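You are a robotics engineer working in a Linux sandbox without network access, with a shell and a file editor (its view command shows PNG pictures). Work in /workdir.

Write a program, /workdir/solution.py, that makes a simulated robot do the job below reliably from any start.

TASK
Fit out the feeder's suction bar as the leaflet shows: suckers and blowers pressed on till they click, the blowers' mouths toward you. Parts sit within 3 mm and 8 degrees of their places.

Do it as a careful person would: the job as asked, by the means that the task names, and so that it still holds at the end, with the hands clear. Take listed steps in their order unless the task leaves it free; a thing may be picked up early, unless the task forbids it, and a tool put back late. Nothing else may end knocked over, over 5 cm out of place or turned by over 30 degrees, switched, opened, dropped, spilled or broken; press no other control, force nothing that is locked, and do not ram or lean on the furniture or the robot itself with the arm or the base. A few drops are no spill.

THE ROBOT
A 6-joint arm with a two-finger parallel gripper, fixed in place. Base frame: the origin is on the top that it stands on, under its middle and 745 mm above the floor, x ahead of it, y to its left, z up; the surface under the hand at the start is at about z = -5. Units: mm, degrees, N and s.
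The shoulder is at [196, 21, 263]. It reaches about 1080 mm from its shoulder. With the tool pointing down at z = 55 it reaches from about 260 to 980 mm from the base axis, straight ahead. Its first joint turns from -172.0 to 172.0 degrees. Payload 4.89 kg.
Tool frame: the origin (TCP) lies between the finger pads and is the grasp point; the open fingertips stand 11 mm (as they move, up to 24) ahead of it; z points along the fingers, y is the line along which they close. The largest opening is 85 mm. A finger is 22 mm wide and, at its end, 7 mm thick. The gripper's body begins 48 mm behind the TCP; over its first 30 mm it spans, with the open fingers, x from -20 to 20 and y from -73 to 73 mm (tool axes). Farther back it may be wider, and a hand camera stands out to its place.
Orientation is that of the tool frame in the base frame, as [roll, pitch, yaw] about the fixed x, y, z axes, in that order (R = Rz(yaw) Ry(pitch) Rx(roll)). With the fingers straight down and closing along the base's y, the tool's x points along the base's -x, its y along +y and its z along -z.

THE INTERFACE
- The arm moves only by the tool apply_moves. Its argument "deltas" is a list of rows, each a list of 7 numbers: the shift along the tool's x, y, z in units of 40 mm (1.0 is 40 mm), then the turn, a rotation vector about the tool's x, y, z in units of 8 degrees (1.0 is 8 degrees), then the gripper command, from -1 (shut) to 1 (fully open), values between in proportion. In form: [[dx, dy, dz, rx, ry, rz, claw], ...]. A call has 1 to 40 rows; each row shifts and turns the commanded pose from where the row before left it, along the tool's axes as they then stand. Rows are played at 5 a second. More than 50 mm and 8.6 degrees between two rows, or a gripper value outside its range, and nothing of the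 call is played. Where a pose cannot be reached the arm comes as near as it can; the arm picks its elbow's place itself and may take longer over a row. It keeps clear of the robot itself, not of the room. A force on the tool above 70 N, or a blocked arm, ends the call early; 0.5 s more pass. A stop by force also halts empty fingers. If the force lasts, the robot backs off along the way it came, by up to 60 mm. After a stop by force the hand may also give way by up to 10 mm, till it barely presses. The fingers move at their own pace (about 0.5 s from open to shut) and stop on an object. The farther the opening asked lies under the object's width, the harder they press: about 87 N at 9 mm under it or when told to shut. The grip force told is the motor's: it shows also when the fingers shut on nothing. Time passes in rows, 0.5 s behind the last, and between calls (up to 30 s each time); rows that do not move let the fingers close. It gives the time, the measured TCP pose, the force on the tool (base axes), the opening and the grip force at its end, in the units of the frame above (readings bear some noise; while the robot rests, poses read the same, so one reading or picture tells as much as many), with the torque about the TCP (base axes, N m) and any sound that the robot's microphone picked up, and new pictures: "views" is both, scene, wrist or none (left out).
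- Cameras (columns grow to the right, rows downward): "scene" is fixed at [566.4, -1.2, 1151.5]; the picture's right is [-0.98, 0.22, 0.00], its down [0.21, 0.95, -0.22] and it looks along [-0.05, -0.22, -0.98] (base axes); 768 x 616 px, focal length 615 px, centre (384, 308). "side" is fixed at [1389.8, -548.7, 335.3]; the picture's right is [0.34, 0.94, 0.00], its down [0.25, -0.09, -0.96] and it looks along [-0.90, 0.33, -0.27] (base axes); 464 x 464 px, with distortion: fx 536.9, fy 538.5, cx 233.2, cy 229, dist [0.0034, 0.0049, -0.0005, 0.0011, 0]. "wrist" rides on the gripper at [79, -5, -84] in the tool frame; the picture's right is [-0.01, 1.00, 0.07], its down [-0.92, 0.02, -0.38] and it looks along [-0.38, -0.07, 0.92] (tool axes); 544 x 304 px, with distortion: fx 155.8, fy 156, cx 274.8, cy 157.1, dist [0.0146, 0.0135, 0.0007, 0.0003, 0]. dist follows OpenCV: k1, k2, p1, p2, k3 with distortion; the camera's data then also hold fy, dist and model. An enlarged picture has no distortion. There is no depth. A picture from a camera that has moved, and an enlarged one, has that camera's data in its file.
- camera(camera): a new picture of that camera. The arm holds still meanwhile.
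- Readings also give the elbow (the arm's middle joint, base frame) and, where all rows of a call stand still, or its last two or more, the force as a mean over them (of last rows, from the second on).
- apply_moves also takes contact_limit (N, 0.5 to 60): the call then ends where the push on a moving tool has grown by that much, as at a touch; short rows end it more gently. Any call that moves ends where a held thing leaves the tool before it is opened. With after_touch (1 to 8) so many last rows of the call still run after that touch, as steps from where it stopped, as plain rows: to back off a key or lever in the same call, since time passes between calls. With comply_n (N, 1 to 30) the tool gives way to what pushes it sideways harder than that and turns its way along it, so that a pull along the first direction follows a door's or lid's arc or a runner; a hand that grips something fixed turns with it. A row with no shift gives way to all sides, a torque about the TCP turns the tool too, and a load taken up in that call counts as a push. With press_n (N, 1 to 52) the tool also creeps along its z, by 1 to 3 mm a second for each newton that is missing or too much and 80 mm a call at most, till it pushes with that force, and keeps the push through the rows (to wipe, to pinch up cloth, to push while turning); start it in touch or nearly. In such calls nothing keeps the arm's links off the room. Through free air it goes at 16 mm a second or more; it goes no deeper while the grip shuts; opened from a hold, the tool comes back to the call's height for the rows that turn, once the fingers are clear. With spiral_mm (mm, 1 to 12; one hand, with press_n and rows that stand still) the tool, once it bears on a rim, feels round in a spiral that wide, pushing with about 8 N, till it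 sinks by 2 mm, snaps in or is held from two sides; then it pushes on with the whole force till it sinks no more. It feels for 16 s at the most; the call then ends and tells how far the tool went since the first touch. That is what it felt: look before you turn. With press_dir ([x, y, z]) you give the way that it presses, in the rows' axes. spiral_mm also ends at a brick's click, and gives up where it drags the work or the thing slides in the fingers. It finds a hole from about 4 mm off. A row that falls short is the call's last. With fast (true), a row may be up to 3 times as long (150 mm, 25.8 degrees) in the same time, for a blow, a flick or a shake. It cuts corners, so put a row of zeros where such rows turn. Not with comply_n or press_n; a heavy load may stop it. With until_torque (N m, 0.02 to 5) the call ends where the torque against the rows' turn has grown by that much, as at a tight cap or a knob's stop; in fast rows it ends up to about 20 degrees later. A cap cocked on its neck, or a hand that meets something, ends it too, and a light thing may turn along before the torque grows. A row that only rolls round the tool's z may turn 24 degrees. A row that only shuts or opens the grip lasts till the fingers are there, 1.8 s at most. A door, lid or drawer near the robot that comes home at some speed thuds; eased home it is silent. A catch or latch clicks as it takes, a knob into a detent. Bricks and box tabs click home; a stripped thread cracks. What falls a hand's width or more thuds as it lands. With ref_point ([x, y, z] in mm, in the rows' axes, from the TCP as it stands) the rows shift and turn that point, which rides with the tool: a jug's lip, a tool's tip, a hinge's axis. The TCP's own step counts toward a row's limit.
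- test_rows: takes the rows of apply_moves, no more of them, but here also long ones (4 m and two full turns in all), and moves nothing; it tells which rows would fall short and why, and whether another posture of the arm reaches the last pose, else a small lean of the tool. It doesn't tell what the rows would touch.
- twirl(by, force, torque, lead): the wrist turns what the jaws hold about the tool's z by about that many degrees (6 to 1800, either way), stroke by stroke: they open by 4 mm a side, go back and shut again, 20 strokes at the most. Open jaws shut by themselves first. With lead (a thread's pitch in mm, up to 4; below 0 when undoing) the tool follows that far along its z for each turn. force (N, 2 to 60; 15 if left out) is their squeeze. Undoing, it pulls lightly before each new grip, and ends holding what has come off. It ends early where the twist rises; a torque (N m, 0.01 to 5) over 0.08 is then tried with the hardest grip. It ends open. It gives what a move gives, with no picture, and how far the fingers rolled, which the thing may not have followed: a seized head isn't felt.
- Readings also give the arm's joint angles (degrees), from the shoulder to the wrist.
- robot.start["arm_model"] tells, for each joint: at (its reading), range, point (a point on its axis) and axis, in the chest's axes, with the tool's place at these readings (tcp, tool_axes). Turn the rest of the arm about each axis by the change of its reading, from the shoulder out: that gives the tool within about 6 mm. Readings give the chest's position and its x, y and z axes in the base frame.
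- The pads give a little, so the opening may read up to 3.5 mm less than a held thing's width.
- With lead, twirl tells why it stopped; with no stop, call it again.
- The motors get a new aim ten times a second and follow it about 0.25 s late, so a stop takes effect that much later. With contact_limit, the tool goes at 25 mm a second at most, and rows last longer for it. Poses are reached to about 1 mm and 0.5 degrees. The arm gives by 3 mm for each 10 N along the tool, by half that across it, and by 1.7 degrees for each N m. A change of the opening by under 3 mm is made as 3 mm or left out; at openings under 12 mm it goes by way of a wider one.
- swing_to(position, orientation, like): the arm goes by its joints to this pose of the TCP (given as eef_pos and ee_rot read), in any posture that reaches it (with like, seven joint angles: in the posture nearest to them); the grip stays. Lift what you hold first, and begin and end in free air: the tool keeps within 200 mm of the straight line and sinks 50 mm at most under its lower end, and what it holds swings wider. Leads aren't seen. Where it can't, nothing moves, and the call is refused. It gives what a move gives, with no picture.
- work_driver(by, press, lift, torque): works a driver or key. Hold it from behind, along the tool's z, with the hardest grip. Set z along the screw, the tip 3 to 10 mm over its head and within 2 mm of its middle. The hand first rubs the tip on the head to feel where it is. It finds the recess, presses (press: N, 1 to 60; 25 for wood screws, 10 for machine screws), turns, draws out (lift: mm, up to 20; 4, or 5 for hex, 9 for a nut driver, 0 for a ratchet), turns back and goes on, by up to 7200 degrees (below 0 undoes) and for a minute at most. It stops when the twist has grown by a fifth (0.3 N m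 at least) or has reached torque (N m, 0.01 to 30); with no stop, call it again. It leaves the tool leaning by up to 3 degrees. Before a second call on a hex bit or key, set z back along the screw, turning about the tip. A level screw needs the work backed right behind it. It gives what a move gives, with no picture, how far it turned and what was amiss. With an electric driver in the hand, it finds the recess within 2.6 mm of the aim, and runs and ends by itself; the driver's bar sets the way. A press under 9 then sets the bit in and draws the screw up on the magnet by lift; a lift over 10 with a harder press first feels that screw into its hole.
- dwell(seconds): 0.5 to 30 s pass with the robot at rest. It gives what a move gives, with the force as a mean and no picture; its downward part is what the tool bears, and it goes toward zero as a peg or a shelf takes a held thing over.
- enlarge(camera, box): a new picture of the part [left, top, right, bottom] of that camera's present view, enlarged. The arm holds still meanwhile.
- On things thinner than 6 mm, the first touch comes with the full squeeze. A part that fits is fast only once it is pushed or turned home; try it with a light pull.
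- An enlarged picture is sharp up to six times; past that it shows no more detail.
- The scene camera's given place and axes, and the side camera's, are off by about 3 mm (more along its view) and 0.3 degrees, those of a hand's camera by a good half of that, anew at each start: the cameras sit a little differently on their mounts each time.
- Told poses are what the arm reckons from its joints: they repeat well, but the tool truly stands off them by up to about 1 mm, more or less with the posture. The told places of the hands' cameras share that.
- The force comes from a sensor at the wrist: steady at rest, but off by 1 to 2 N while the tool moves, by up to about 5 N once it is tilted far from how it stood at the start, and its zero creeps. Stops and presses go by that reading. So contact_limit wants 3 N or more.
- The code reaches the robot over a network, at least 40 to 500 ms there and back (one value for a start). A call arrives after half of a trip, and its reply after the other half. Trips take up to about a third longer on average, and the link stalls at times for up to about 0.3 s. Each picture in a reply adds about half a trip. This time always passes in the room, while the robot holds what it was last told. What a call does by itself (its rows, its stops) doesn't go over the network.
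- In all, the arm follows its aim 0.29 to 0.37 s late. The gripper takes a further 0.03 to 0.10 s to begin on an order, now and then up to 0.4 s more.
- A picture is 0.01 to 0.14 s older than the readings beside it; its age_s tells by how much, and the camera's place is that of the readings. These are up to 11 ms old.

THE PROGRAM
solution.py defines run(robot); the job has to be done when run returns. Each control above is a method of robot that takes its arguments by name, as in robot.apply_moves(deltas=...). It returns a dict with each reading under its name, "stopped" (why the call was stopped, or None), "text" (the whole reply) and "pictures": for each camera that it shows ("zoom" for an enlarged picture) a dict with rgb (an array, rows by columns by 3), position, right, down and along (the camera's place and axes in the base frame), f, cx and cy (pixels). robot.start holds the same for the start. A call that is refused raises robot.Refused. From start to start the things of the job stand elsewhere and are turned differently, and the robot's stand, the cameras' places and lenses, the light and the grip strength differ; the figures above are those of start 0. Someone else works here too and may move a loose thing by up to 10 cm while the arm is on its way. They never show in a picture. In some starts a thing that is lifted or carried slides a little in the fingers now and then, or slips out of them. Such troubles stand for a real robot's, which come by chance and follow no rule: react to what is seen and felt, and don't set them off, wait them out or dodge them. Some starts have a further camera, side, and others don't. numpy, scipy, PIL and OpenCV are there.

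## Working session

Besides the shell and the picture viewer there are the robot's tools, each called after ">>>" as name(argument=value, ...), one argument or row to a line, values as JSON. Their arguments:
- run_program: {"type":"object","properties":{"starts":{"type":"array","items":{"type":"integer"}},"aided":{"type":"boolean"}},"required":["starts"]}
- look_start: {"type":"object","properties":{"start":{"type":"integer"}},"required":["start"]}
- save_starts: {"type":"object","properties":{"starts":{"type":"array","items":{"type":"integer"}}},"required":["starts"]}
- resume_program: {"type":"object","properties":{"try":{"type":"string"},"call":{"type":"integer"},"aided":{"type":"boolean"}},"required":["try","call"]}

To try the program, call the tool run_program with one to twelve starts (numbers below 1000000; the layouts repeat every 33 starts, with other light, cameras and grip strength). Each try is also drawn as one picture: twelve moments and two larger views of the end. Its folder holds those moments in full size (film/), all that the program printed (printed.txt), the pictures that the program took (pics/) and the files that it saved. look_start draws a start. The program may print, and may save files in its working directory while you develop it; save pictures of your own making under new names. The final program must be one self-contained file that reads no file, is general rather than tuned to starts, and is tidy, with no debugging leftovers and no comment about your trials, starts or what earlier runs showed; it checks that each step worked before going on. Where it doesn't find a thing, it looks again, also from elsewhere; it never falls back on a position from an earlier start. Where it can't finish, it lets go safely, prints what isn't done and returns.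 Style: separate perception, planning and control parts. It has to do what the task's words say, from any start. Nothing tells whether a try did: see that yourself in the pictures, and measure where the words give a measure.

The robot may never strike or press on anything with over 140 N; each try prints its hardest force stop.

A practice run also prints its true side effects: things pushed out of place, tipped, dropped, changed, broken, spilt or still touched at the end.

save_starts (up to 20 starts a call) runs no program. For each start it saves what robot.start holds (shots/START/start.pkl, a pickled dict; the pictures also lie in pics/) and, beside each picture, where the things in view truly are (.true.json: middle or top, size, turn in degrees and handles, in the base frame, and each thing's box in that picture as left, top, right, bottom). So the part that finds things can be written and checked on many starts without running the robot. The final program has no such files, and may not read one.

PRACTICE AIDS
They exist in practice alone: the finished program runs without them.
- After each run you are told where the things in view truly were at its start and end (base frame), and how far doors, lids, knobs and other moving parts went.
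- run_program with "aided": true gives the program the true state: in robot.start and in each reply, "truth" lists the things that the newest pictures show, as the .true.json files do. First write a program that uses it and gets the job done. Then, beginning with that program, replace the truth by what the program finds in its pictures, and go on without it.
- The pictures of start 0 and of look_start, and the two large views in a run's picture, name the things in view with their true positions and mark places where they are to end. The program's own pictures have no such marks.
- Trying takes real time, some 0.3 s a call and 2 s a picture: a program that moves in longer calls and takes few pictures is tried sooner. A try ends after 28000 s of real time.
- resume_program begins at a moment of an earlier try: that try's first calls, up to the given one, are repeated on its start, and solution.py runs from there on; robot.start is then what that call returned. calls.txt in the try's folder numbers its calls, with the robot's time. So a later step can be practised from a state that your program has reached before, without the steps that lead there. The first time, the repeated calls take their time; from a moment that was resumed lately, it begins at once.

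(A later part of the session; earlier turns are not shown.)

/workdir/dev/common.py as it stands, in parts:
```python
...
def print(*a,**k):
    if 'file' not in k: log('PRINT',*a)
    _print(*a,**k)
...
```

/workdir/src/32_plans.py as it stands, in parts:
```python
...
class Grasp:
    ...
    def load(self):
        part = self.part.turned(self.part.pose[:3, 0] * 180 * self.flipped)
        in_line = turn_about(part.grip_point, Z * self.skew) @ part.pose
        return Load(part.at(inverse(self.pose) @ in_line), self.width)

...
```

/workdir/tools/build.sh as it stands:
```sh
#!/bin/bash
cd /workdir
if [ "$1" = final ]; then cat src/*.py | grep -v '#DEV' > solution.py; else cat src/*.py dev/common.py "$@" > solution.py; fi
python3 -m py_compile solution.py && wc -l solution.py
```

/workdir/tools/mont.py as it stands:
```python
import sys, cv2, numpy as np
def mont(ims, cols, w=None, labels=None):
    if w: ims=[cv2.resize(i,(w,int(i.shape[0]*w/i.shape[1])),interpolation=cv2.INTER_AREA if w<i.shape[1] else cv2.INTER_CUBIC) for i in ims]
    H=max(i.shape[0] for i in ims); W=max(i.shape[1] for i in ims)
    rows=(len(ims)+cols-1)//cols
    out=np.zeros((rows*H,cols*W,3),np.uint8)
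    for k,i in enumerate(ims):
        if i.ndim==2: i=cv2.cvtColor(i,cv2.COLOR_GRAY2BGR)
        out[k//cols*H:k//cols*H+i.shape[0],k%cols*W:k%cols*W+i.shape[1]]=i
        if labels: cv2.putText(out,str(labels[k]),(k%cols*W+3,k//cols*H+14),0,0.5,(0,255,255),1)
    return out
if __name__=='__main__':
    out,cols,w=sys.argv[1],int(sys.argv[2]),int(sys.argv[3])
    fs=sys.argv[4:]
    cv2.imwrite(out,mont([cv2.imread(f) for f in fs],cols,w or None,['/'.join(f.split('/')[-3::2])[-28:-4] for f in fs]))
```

View /tmp/m.png

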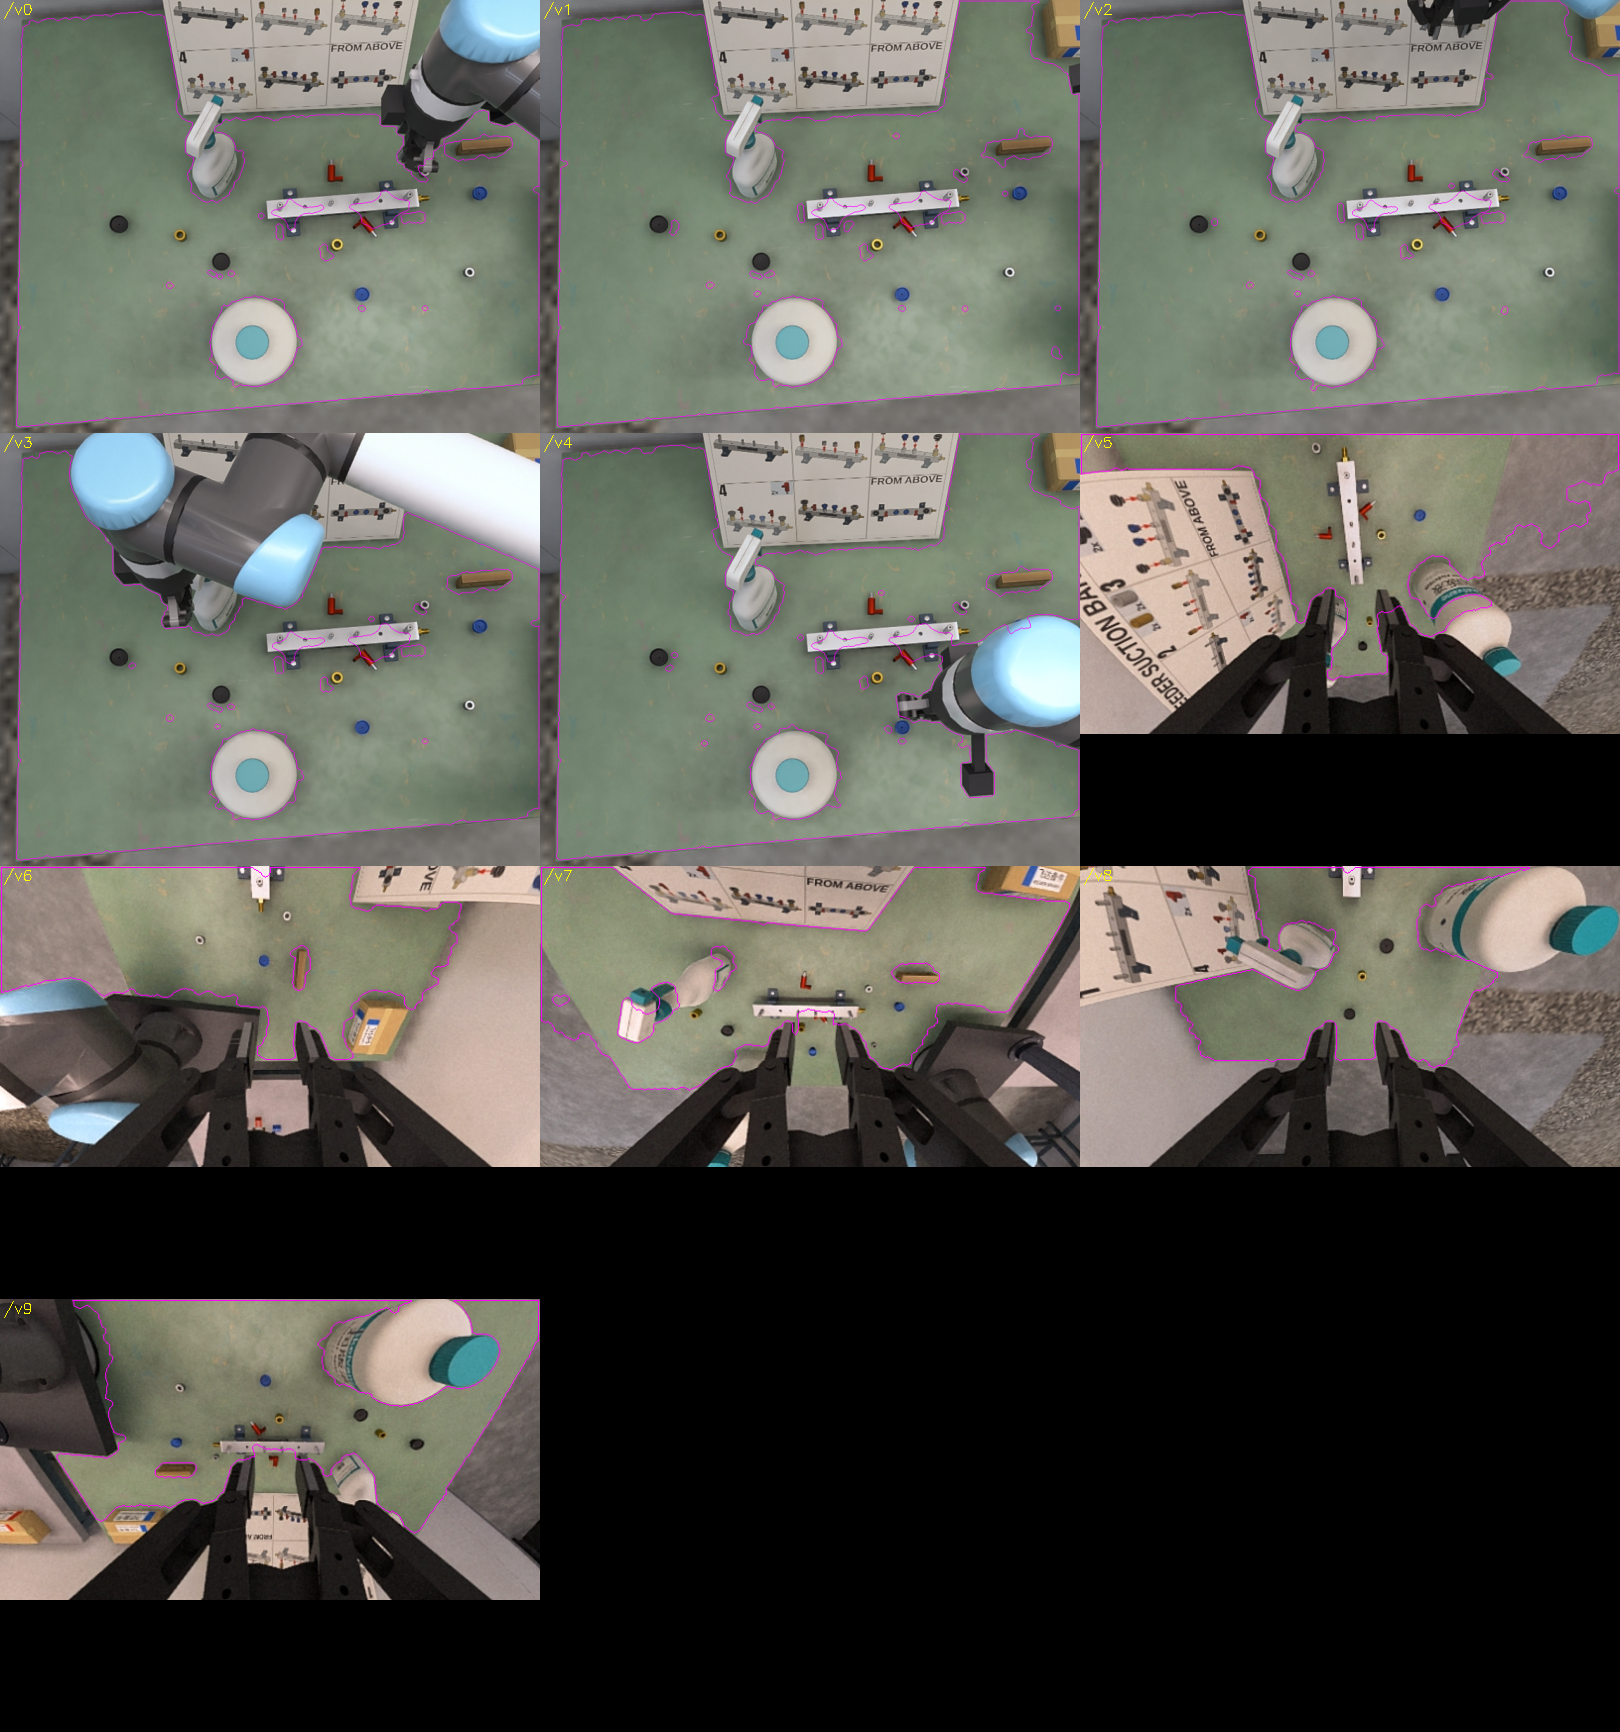

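```bash
cd /workdir; sed -n 1,125p src/20_view.py; cat dev/sv.py; sed -n 1,110p src/42_scout.py; ls runs/*/dump1.pkl | wc -l; ls tools
```

```text
# ======================================================================================
# Perception
# ======================================================================================


class View:
    """One picture with its camera; offset corrects the camera's place, in its own axes.

    It holds on to the large images derived from it, so a view that is kept for long is worked on in copies.
    """

    def __init__(self, picture, offset=(0.0, 0.0, 0.0), blockers=(), bench_tint=None):
        self.rgb = np.asarray(picture["rgb"])
        self.size = np.array(self.rgb.shape[1::-1])
        self.axes = np.column_stack([picture["right"], picture["down"], picture["along"]])
        self.eye = np.asarray(picture["position"], float) + self.axes @ offset
        self.focal = np.array([picture["f"], picture.get("fy", picture["f"])], float)
        self.centre = np.array([picture["cx"], picture["cy"]]) - 0.5
        self.dist = picture.get("dist")
        self.blockers, self.bench_tint = list(blockers), bench_tint

    def project(self, points):
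        local = (np.asarray(points, float) - self.eye) @ self.axes
        flat = np.clip(local[..., :2] / np.maximum(local[..., 2:], 1e-3), -50, 50)
        if self.dist is not None:
            k1, k2, p1, p2, k3 = self.dist
            x, y = flat[..., 0], flat[..., 1]
            r2 = np.minimum(x * x + y * y, 1.3 * np.sum((self.size / 2 / self.focal) ** 2))
            gain = 1 + r2 * (k1 + r2 * (k2 + r2 * k3))
            flat = np.stack([x * gain + 2 * p1 * x * y + p2 * (r2 + 2 * x * x),
                             y * gain + 2 * p2 * x * y + p1 * (r2 + 2 * y * y)], -1)
        return flat * self.focal + self.centre

    def on_level(self, pixels, z):
        """Where the rays through these pixels meet the level plane at height z."""
        flat = (np.asarray(pixels, float) - self.centre) / self.focal
        if self.dist is not None:
            flat = cv2.undistortPoints(flat.reshape(-1, 1, 2), np.eye(3),
                                       np.asarray(self.dist, float)).reshape(flat.shape)
        rays = flat @ self.axes[:, :2].T + self.axes[:, 2]
        return self.eye + rays * (z - self.eye[2]) / np.minimum(rays[..., 2:], -1e-3)

    def pixels_per_mm(self, point):
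        return self.focal[0] / max((point - self.eye) @ self.axes[:, 2], 1.0)

    def shows(self, points, others=()):
        """Whether points lie in the picture, hidden neither by the robot nor by some other things."""
        pixels = self.project(points)
        shown = np.all((pixels > 2) & (pixels < self.size - 3), -1)
        for thing in (*self.blockers, *others):
            shown &= ~thing.hides(self.eye, points)
        return shown

    def trace(self, pose, contour):
        """Pixels and unit normals of a contour that stands at a pose, and how long each piece appears."""
        pixels = self.project(apply(pose, contour[:, :3]))
        along = self.project(apply(pose, contour[:, :3] + 0.1 * contour[:, 3:])) - pixels
        return pixels, unit(np.c_[-along[:, 1], along[:, 0]]), np.linalg.norm(along, axis=1)

    @cached_property
    def tone(self):
        """Logarithmic colours, in which an edge's contrast does not depend on the light."""
        return cv2.GaussianBlur(np.log(self.rgb.astype(np.float32) + 40), (0, 0), 0.8)

    @cached_property
    def tint(self):
        """Logarithmic colours less their brightness, which are much the same in light and shade."""
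        colour = np.log(cv2.GaussianBlur(self.rgb.astype(np.float32), (0, 0), 1.5) + 5)
        return colour - colour.mean(2, keepdims=True)

    @cached_property
    def bench_likeness(self):
        """How much each pixel has the bench's tint, which may differ a little from picture to picture."""
        some = self.tint[::4, ::4].reshape(-1, 3)
        alike = some[np.linalg.norm(some - self.bench_tint, axis=1) < 0.09]
        here = np.median(alike, 0) if len(alike) > 0.2 * len(some) else self.bench_tint
        return likeness(self.tint, here)

    @cached_property
    def bench_colour(self):
        return np.average(self.rgb.reshape(-1, 3), 0, self.bench_likeness.ravel() + 1e-3)

    @cached_property
    def colours(self):
        return colour_evidence(self, self.bench_colour)

    @cached_property
    def slope(self):
        xx, _, yy = gradient_tensor(self.tone)
        return np.sqrt(xx + yy)

    @cached_property
    def detail(self):
        """The tone without its gentle changes, such as shadows and sheen."""
        return self.tone - cv2.GaussianBlur(self.tone, (0, 0), 4)

    @cached_property
    def gradients(self):
        return gradient_tensor(self.detail)

    @cached_property
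    def grain(self):
        """Typical gradient where there is no edge."""
        xx, _, yy = self.gradients
        return max(float(np.sqrt(np.median(xx + yy))), 0.003)

    @cached_property
    def edge_field(self):
        """Edge direction as cosine and sine of twice its angle, fading to zero on plain ground."""
        xx, xy, yy = self.gradients
        return np.dstack([xx - yy, 2 * xy]) * (self.clearness / (xx + yy + 1e-9))[..., None]

    @cached_property
    def sharp_slope(self):
        xx, _, yy = self.gradients
        return np.minimum(np.sqrt(xx + yy), self.slope)

    @cached_property
    def clearness(self):
        return self.sharp_slope ** 2 / (self.sharp_slope ** 2 + (3 * self.grain) ** 2)

    @cached_property
    def blurred_edges(self):
        """The edge field as a function of the blur in pixels."""
        field = self.edge_field
def run(robot):
    arm = Arm(robot)
    Scout(arm, Cameras(robot, arm)).survey()
    print(len(arm.world.loose))
class Scout:
    """Takes the cameras to where they see, and enters what they find in the world."""
    SURE_FROM_AFAR, SURE_FROM_NEAR, SURE_IN_HAND = 0.36, 0.23, 0.2     # the least merits of fits
    MOST_OVERVIEWS = 12

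    def __init__(self, arm, cameras):
        self.arm, self.cameras, self.world = arm, cameras, arm.world
        self.false_leads = []    # parts that a closer look did not bear out
        self.overviews = {"scene": [], "wrist": []}

    def survey(self):
        """Find the bar, the parts and whatever else stands on the bench."""
        arm, world = self.arm, self.world
        arm.asked_opening = TRAVEL_OPENING
        arm.nudge(Z * max(LOOKOUT_LEVEL - arm.position[2], 0), 30)
        world.bar = self._find_bar()
        self._look_round([None] + lookouts(world, world.bar.pose, TRAVEL_OPENING))
        self.cameras.bench_tints = {camera: bench_tint(views, world.bar) for camera, views in self.overviews.items()}
        self._draw_map()
        self._measure_bar()
        self._align_scene_camera()
        self.take_stock(LEAFLET_ORDER)
        self._draw_map()
        dump(arm, views=[encv(v) for v in self.overviews['scene'] + self.overviews['wrist']])  #DEV

    def refine_map(self):
        """Look over the bench from further places, so that the map blocks less room that is really free."""
        taken = len(self.overviews["wrist"])
        if taken < self.MOST_OVERVIEWS:
            self._look_round(lookouts(self.world, self.world.bar.pose @ turn(Z * 12 * taken), TRAVEL_OPENING))
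            self._draw_map()

    def _tour(self, poses):
        """Go to each of some poses that can be reached; None stands for the present one."""
        for pose in poses:
            try:
                if pose is not None:
                    self.arm.travel(pose, TRAVEL_OPENING)
            except Setback:
                log('   tour: skipped a pose', pose[:3, 3], self.arm.position)  #DEV
                continue
            yield pose

    def _look_round(self, poses):
        for _ in self._tour(poses):
            for camera, views in self.overviews.items():
                views.append(self.cameras.look(camera))

    def _draw_map(self):
        world, views = self.world, self.overviews["scene"] + self.overviews["wrist"]
        world.height_map = HeightMap(views, world.bar, world.parts(), world.kinematics.root)

    def _find_bar(self):
        scene = self.cameras.look("scene")
        middle = scene.on_level(scene.centre, ROUGH_BENCH_LEVEL)
        for _ in self._tour([None] + lookouts(self.world, shift(middle) @ turn(Z * azimuth(middle)), TRAVEL_OPENING)):
            views = {camera: self.cameras.look(camera) for camera in ("scene", "wrist")}
            for camera, view in views.items():
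                rough = spot_bar(view, middle)
                bar, support = outline_bar(self.cameras.zoom(camera, rough.centre, 200), rough)
                log('bar', camera, bar.centre, 'scale %.3f support %.2f' % (bar.scale, support))  #DEV
                if support > 0.5:
                    return face_leaflet(views.values(), bar)
        raise Setback("the suction bar was not found")

    def _measure_bar(self):
        """Look at the bar from both sides and feel its height. That also calibrates the wrist camera."""
        world, bar = self.world, self.world.bar
        poses = [viewpoint(world, apply(bar.pose, (x, 0, 115)), azimuth(bar.pose[:3, 0]) + yaw, TRAVEL_OPENING)
                 for x, yaw in ((-80, 90), (80, 90), (80, -90), (-80, -90))]
        views = [self.cameras.zoom("wrist", bar.centre, 105) for _ in self._tour(p for p in poses if p is not None)]
        if len(views) < 2:
            raise Setback("the wrist camera cannot get near the bar")
        centre = np.median([outline_bar(view, bar)[0].centre for view in views], 0)
        world.bar, _, support = measure_bar(views, bar.moved(centre - bar.centre), level_is_known=False)
        log('bar seen', len(views), world.bar.centre, 'scale %.3f support %.2f' % (world.bar.scale, support))  #DEV
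        if support < 0.4:
            raise Setback("the suction bar does not look as expected")
        bar = world.bar.moved(Z * (self._feel_bar_level() - world.bar.centre[2]))
        world.bar, offset, _ = measure_bar(views, bar, level_is_known=True)
        self.cameras.offsets["wrist"] += offset
        log('bar felt', world.bar.centre, 'yaw %.1f scale %.3f support %.2f' % (azimuth(world.bar.pose[:3, 0]), world.bar.scale, _), offset)  #DEV

    def _feel_bar_level(self):
        arm = self.arm
        stroke = plan_press(self.world, self.world.bar.centre + Z * 12, 0, arm.pose)
        if stroke is None:
            raise Setback("the bar is out of reach")
        arm.travel(shift(Z * 35) @ stroke.poses[0], 0)
        touched = (arm.line(stroke.poses[0], 5, contact_limit=LIGHT_TOUCH)
                   and not arm.nudge(Z * -25, 1.5, contact_limit=LIGHT_TOUCH))
        level = fingertip_edge(arm.pose)[2]
        arm.nudge(Z * 60)
        if not touched:
            raise Setback("the bar was not felt where it was seen")
        return level

    def _align_scene_camera(self):
        """Shift the scene camera so that it sees the bar where the wrist camera does."""
        bar, views = self.world.bar, self.overviews["scene"]
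        seen, support = max((outline_bar(copy(view), bar) for view in views), key=lambda fit: fit[1])
        log('scene offset', bar.centre - seen.centre, 'support %.2f' % support)  #DEV
        if support > 0.4:
            self.cameras.offsets["scene"] += (bar.centre - seen.centre) @ views[0].axes
            for view in views:
                view.eye += bar.centre - seen.centre

    def take_stock(self, kinds):
        """Look for the missing parts of some kinds: from here, from several places high up, then from close by."""
        world, leads = self.world, []
63
build.sh
cases.py
ed.py
ends.py
islands.py
ld.py
mont.py
plansim.py
regress.py
showcase.py
sv.py
u.py
```

```bash
cd /workdir; export OMP_NUM_THREADS=1; grep -n "TRUTH" src/*.py; cat > /tmp/a.py <<'E'
import pickle,glob,json
for f in sorted(glob.glob('runs/*/dump1.pkl')):
    D=pickle.load(open(f,'rb'))
    try: T=pickle.load(open(f.replace('dump1','cases'),'rb'))[-1]
    except Exception as e: T=[]
    print(f.split('/')[1],len(D.get('views',[])),[t['name'] for t in T if not any(k in t['name'] for k in('sucker','sleeve','blower','leaflet','drilled'))])
print(T[-1])
E
python3 /tmp/a.py; ls shots/19 shots/19/pics; python3 -c "
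import json,glob
for f in glob.glob('shots/19/**/*scene.true.json',recursive=True): print(open(f).read()[:1500])"; df -h /workdir | tail -1
```

```text
src/40_arm.py:192:        TRUTH[:] = reply.get('truth') or []  #DEV
013_start1 0 ['spray powder carton']
014_start35 0 ['leather ink dabber']
031_start13 0 []
034_start16 0 []
034_start18 0 []
034_start19 0 ['spray bottle', 'fountain additive bottle']
035_start33 0 ['spray bottle']
035_start34 0 ['spray powder carton']
035_start35 0 ['leather ink dabber']
035_start36 0 []
035_start37 0 []
035_start39 0 ['steel pile corner']
035_start41 0 []
035_start42 0 []
035_start45 0 ['drier bottle']
035_start52 0 ['spray bottle', 'fountain additive bottle']
036_start34 10 ['spray powder carton']
036_start35 10 ['leather ink dabber']
036_start36 10 []
036_start39 10 ['steel pile corner']
037_start38 10 []
037_start40 10 []
037_start43 10 ['tall can with yellow ink']
037_start44 10 []
037_start47 10 []
037_start48 10 []
037_start67 10 ['spray powder carton']
037_start68 10 ['leather ink dabber']
038_start43 10 ['tall can with yellow ink']
038_start44 10 []
038_start47 10 []
038_start48 10 []
045_start47 10 []
046_start47 10 []
049_start48 10 []
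050_start48 10 []
051_start48 10 []
052_start48 10 []
053_start43 10 []
054_start43 10 ['tall can with yellow ink']
054_start66 10 ['spray bottle']
054_start69 10 []
054_start70 10 []
054_start71 10 []
054_start72 10 ['steel pile corner']
054_start73 10 []
054_start74 10 []
054_start75 10 []
054_start76 10 ['tall can with yellow ink']
054_start77 10 []
054_start78 10 ['drier bottle']
055_start100 10 ['spray powder carton']
055_start101 10 ['leather ink dabber']
055_start102 10 []
055_start43 10 ['tall can with yellow ink']
055_start78 10 ['drier bottle']
055_start79 10 []
055_start80 10 []
055_start81 10 []
055_start82 10 []
055_start83 10 ['vacuum flask']
055_start84 10 []
055_start85 10 ['spray bottle', 'fountain additive bottle']
{'name': 'drilled block', 'centre': [255.0, -309.0, 15.0], 'size': [98.0, 39.0, 18.0], 'yaw': -173.0, 'tilt': 90, 'foot_top_z': [-4.0, 35.0]}
shots/19:
pics
start.pkl

shots/19/pics:
000_scene.json
000_scene.png
000_scene.true.json
000_side.json
000_side.png
000_side.true.json
000_wrist.json
000_wrist.png
000_wrist.true.json
{"time_s": 0.0, "things": [{"name": "long brass sleeve", "centre": [549.0, -99.0, 9.0], "size": [22.0, 22.0, 26.0], "yaw": 84.0, "tilt": 0, "foot_top_z": [-4.0, 21.0], "box": [451, 377, 468, 395]}, {"name": "short steel sleeve", "centre": [373.0, -255.0, 4.0], "size": [18.0, 18.0, 16.0], "yaw": -103.0, "tilt": 0, "foot_top_z": [-4.0, 12.0], "box": [616, 373, 631, 387]}, {"name": "long brass sleeve", "centre": [857.0, -107.0, 9.0], "size": [22.0, 22.0, 26.0], "yaw": -133.0, "tilt": 0, "foot_top_z": [-4.0, 21.0], "box": [291, 243, 307, 262]}, {"name": "short steel sleeve", "centre": [291.0, -54.0, 4.0], "size": [18.0, 18.0, 16.0], "yaw": 11.0, "tilt": 0, "foot_top_z": [-4.0, 12.0], "box": [582, 524, 599, 538]}, {"name": "big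 black sucker", "centre": [981.0, -126.0, 7.0], "size": [35.0, 35.0, 22.0], "yaw": 34.0, "tilt": 0, "foot_top_z": [-4.0, 17.0], "box": [233, 182, 257, 206]}, {"name": "small blue sucker", "centre": [500.0, -4.0, 7.0], "size": [27.0, 27.0, 22.0], "yaw": -136.0, "tilt": 0, "foot_top_z": [-4.0, 17.0], "box": [437, 451, 457, 472]}, {"name": "red blower", "centre": [555.0, -254.0, 5.0], "size": [22.0, 31.0, 47.0], "yaw": 0.0, "tilt": 90, "foot_top_z": [-8.0, 17.0], "box": [502, 287, 527, 322]}, {"name": "big black sucker", "centre": [775.0, -58.0, 7.0], "size": [35.0, 35.0, 22.0], "yaw": -119.0, "tilt": 0, "foot_top_z": [-4.0, 17.0], "box": [308, 298, 333, 323]}, {"name": "small blue sucker", "centre": [265.0, -213.0, 7.0], "size": [27.0, 27.0, 22.0], "yaw": -101
/dev/vda        252G  9.8G   72G  13% /
```

```bash
cd /workdir; python3 tools/mont.py /tmp/m.png 5 380 $(for i in $(seq 0 19); do echo shots/$i/pics/000_scene.png; done); grep -h "fetch black" runs/034_start19/log.txt runs/035_start52/log.txt
```

```text
  239 fetch black [775.7 -58.7   6.8] tilt 0 yaw -165 lean 0 w 35
  273 fetch black [ 982.7 -126.4    6.8] tilt 0 yaw -75 lean -30 w 35
```

View /tmp/m.png

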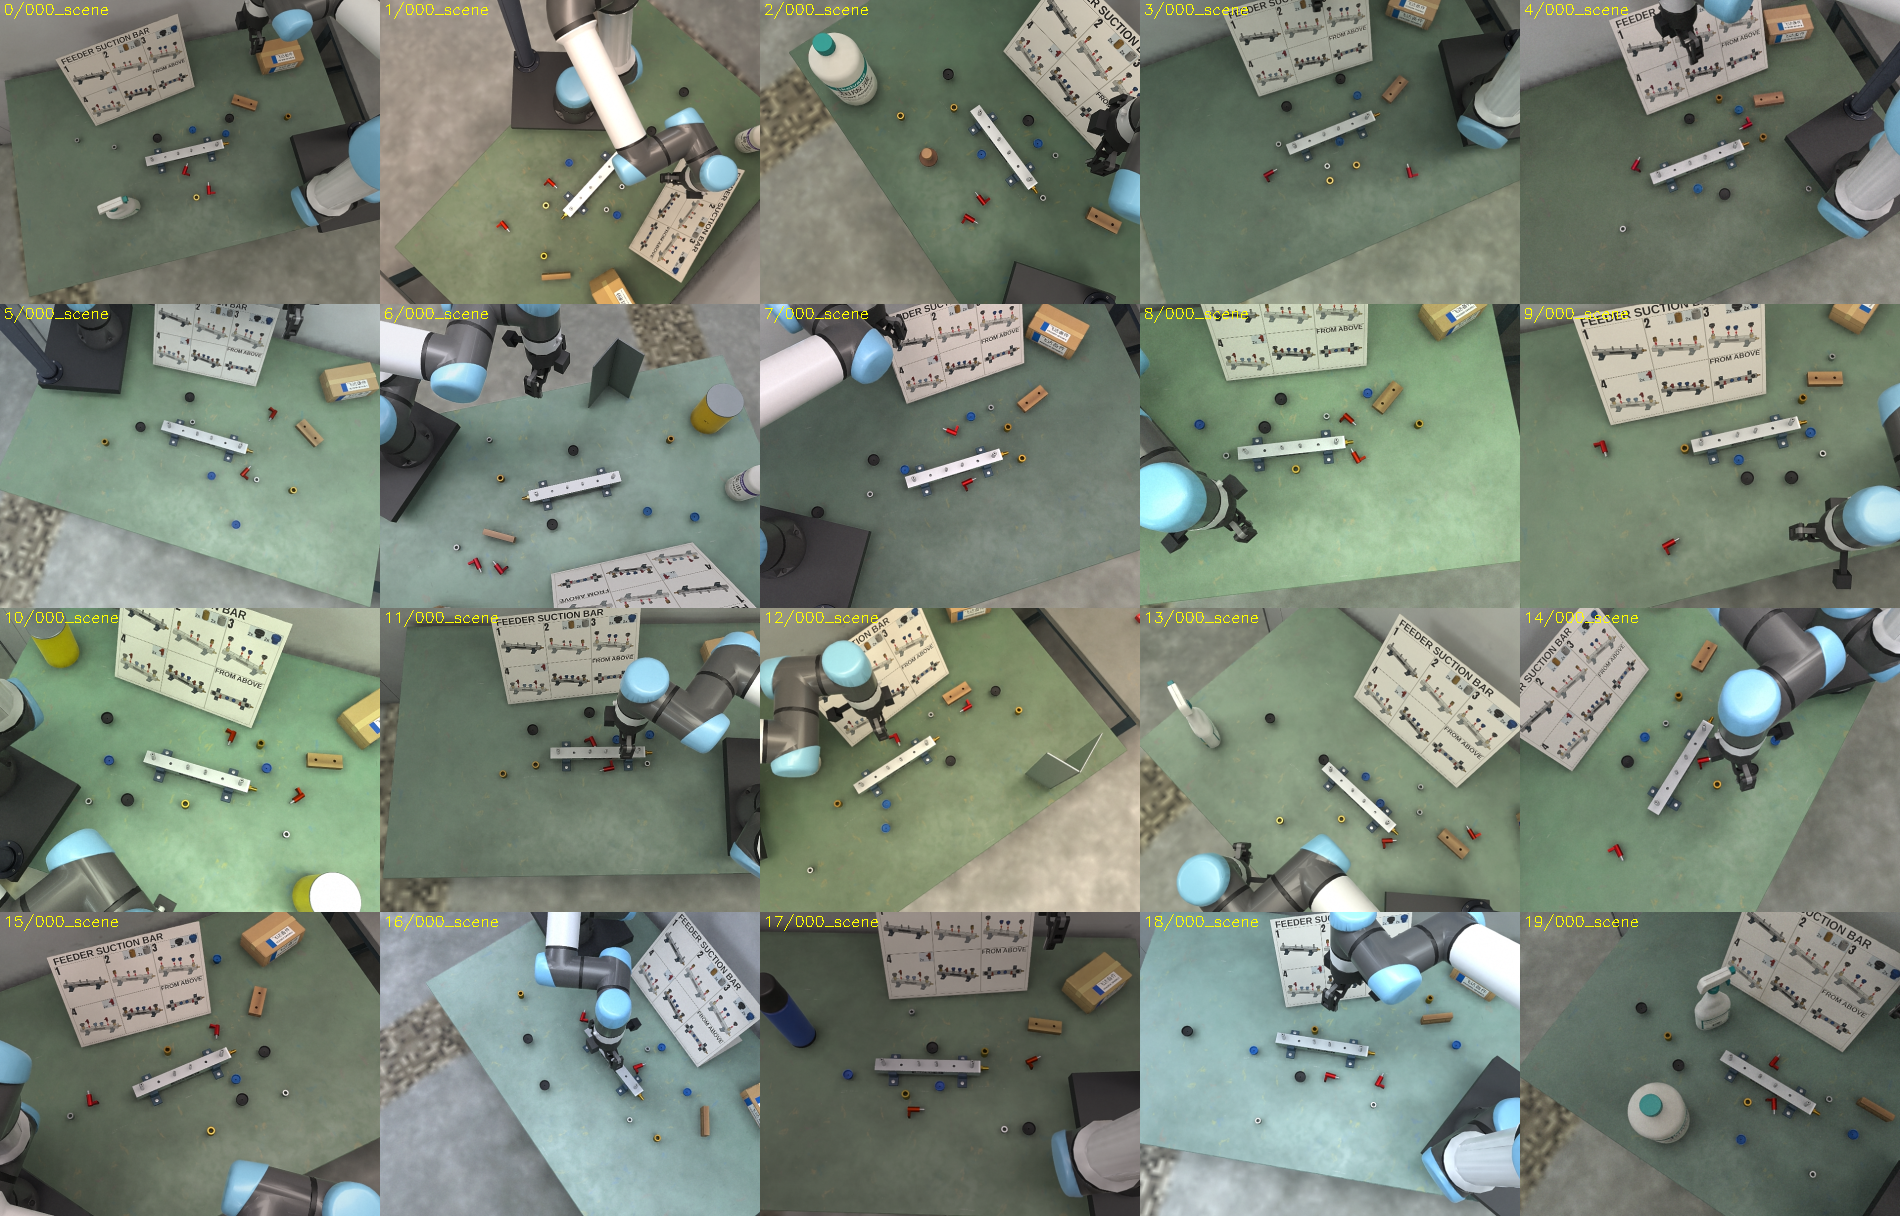

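```bash
cd /workdir; cp -r src /tmp/src_bak5; tools/build.sh dev/sv.py; tail -5 solution.py
```

```text
2438 solution.py
    return resource.getrusage(resource.RUSAGE_SELF).ru_maxrss//1024, resource.getrlimit(resource.RLIMIT_AS), resource.getrlimit(resource.RLIMIT_CPU)
def run(robot):
    arm = Arm(robot)
    Scout(arm, Cameras(robot, arm)).survey()
    print(len(arm.world.loose))
```

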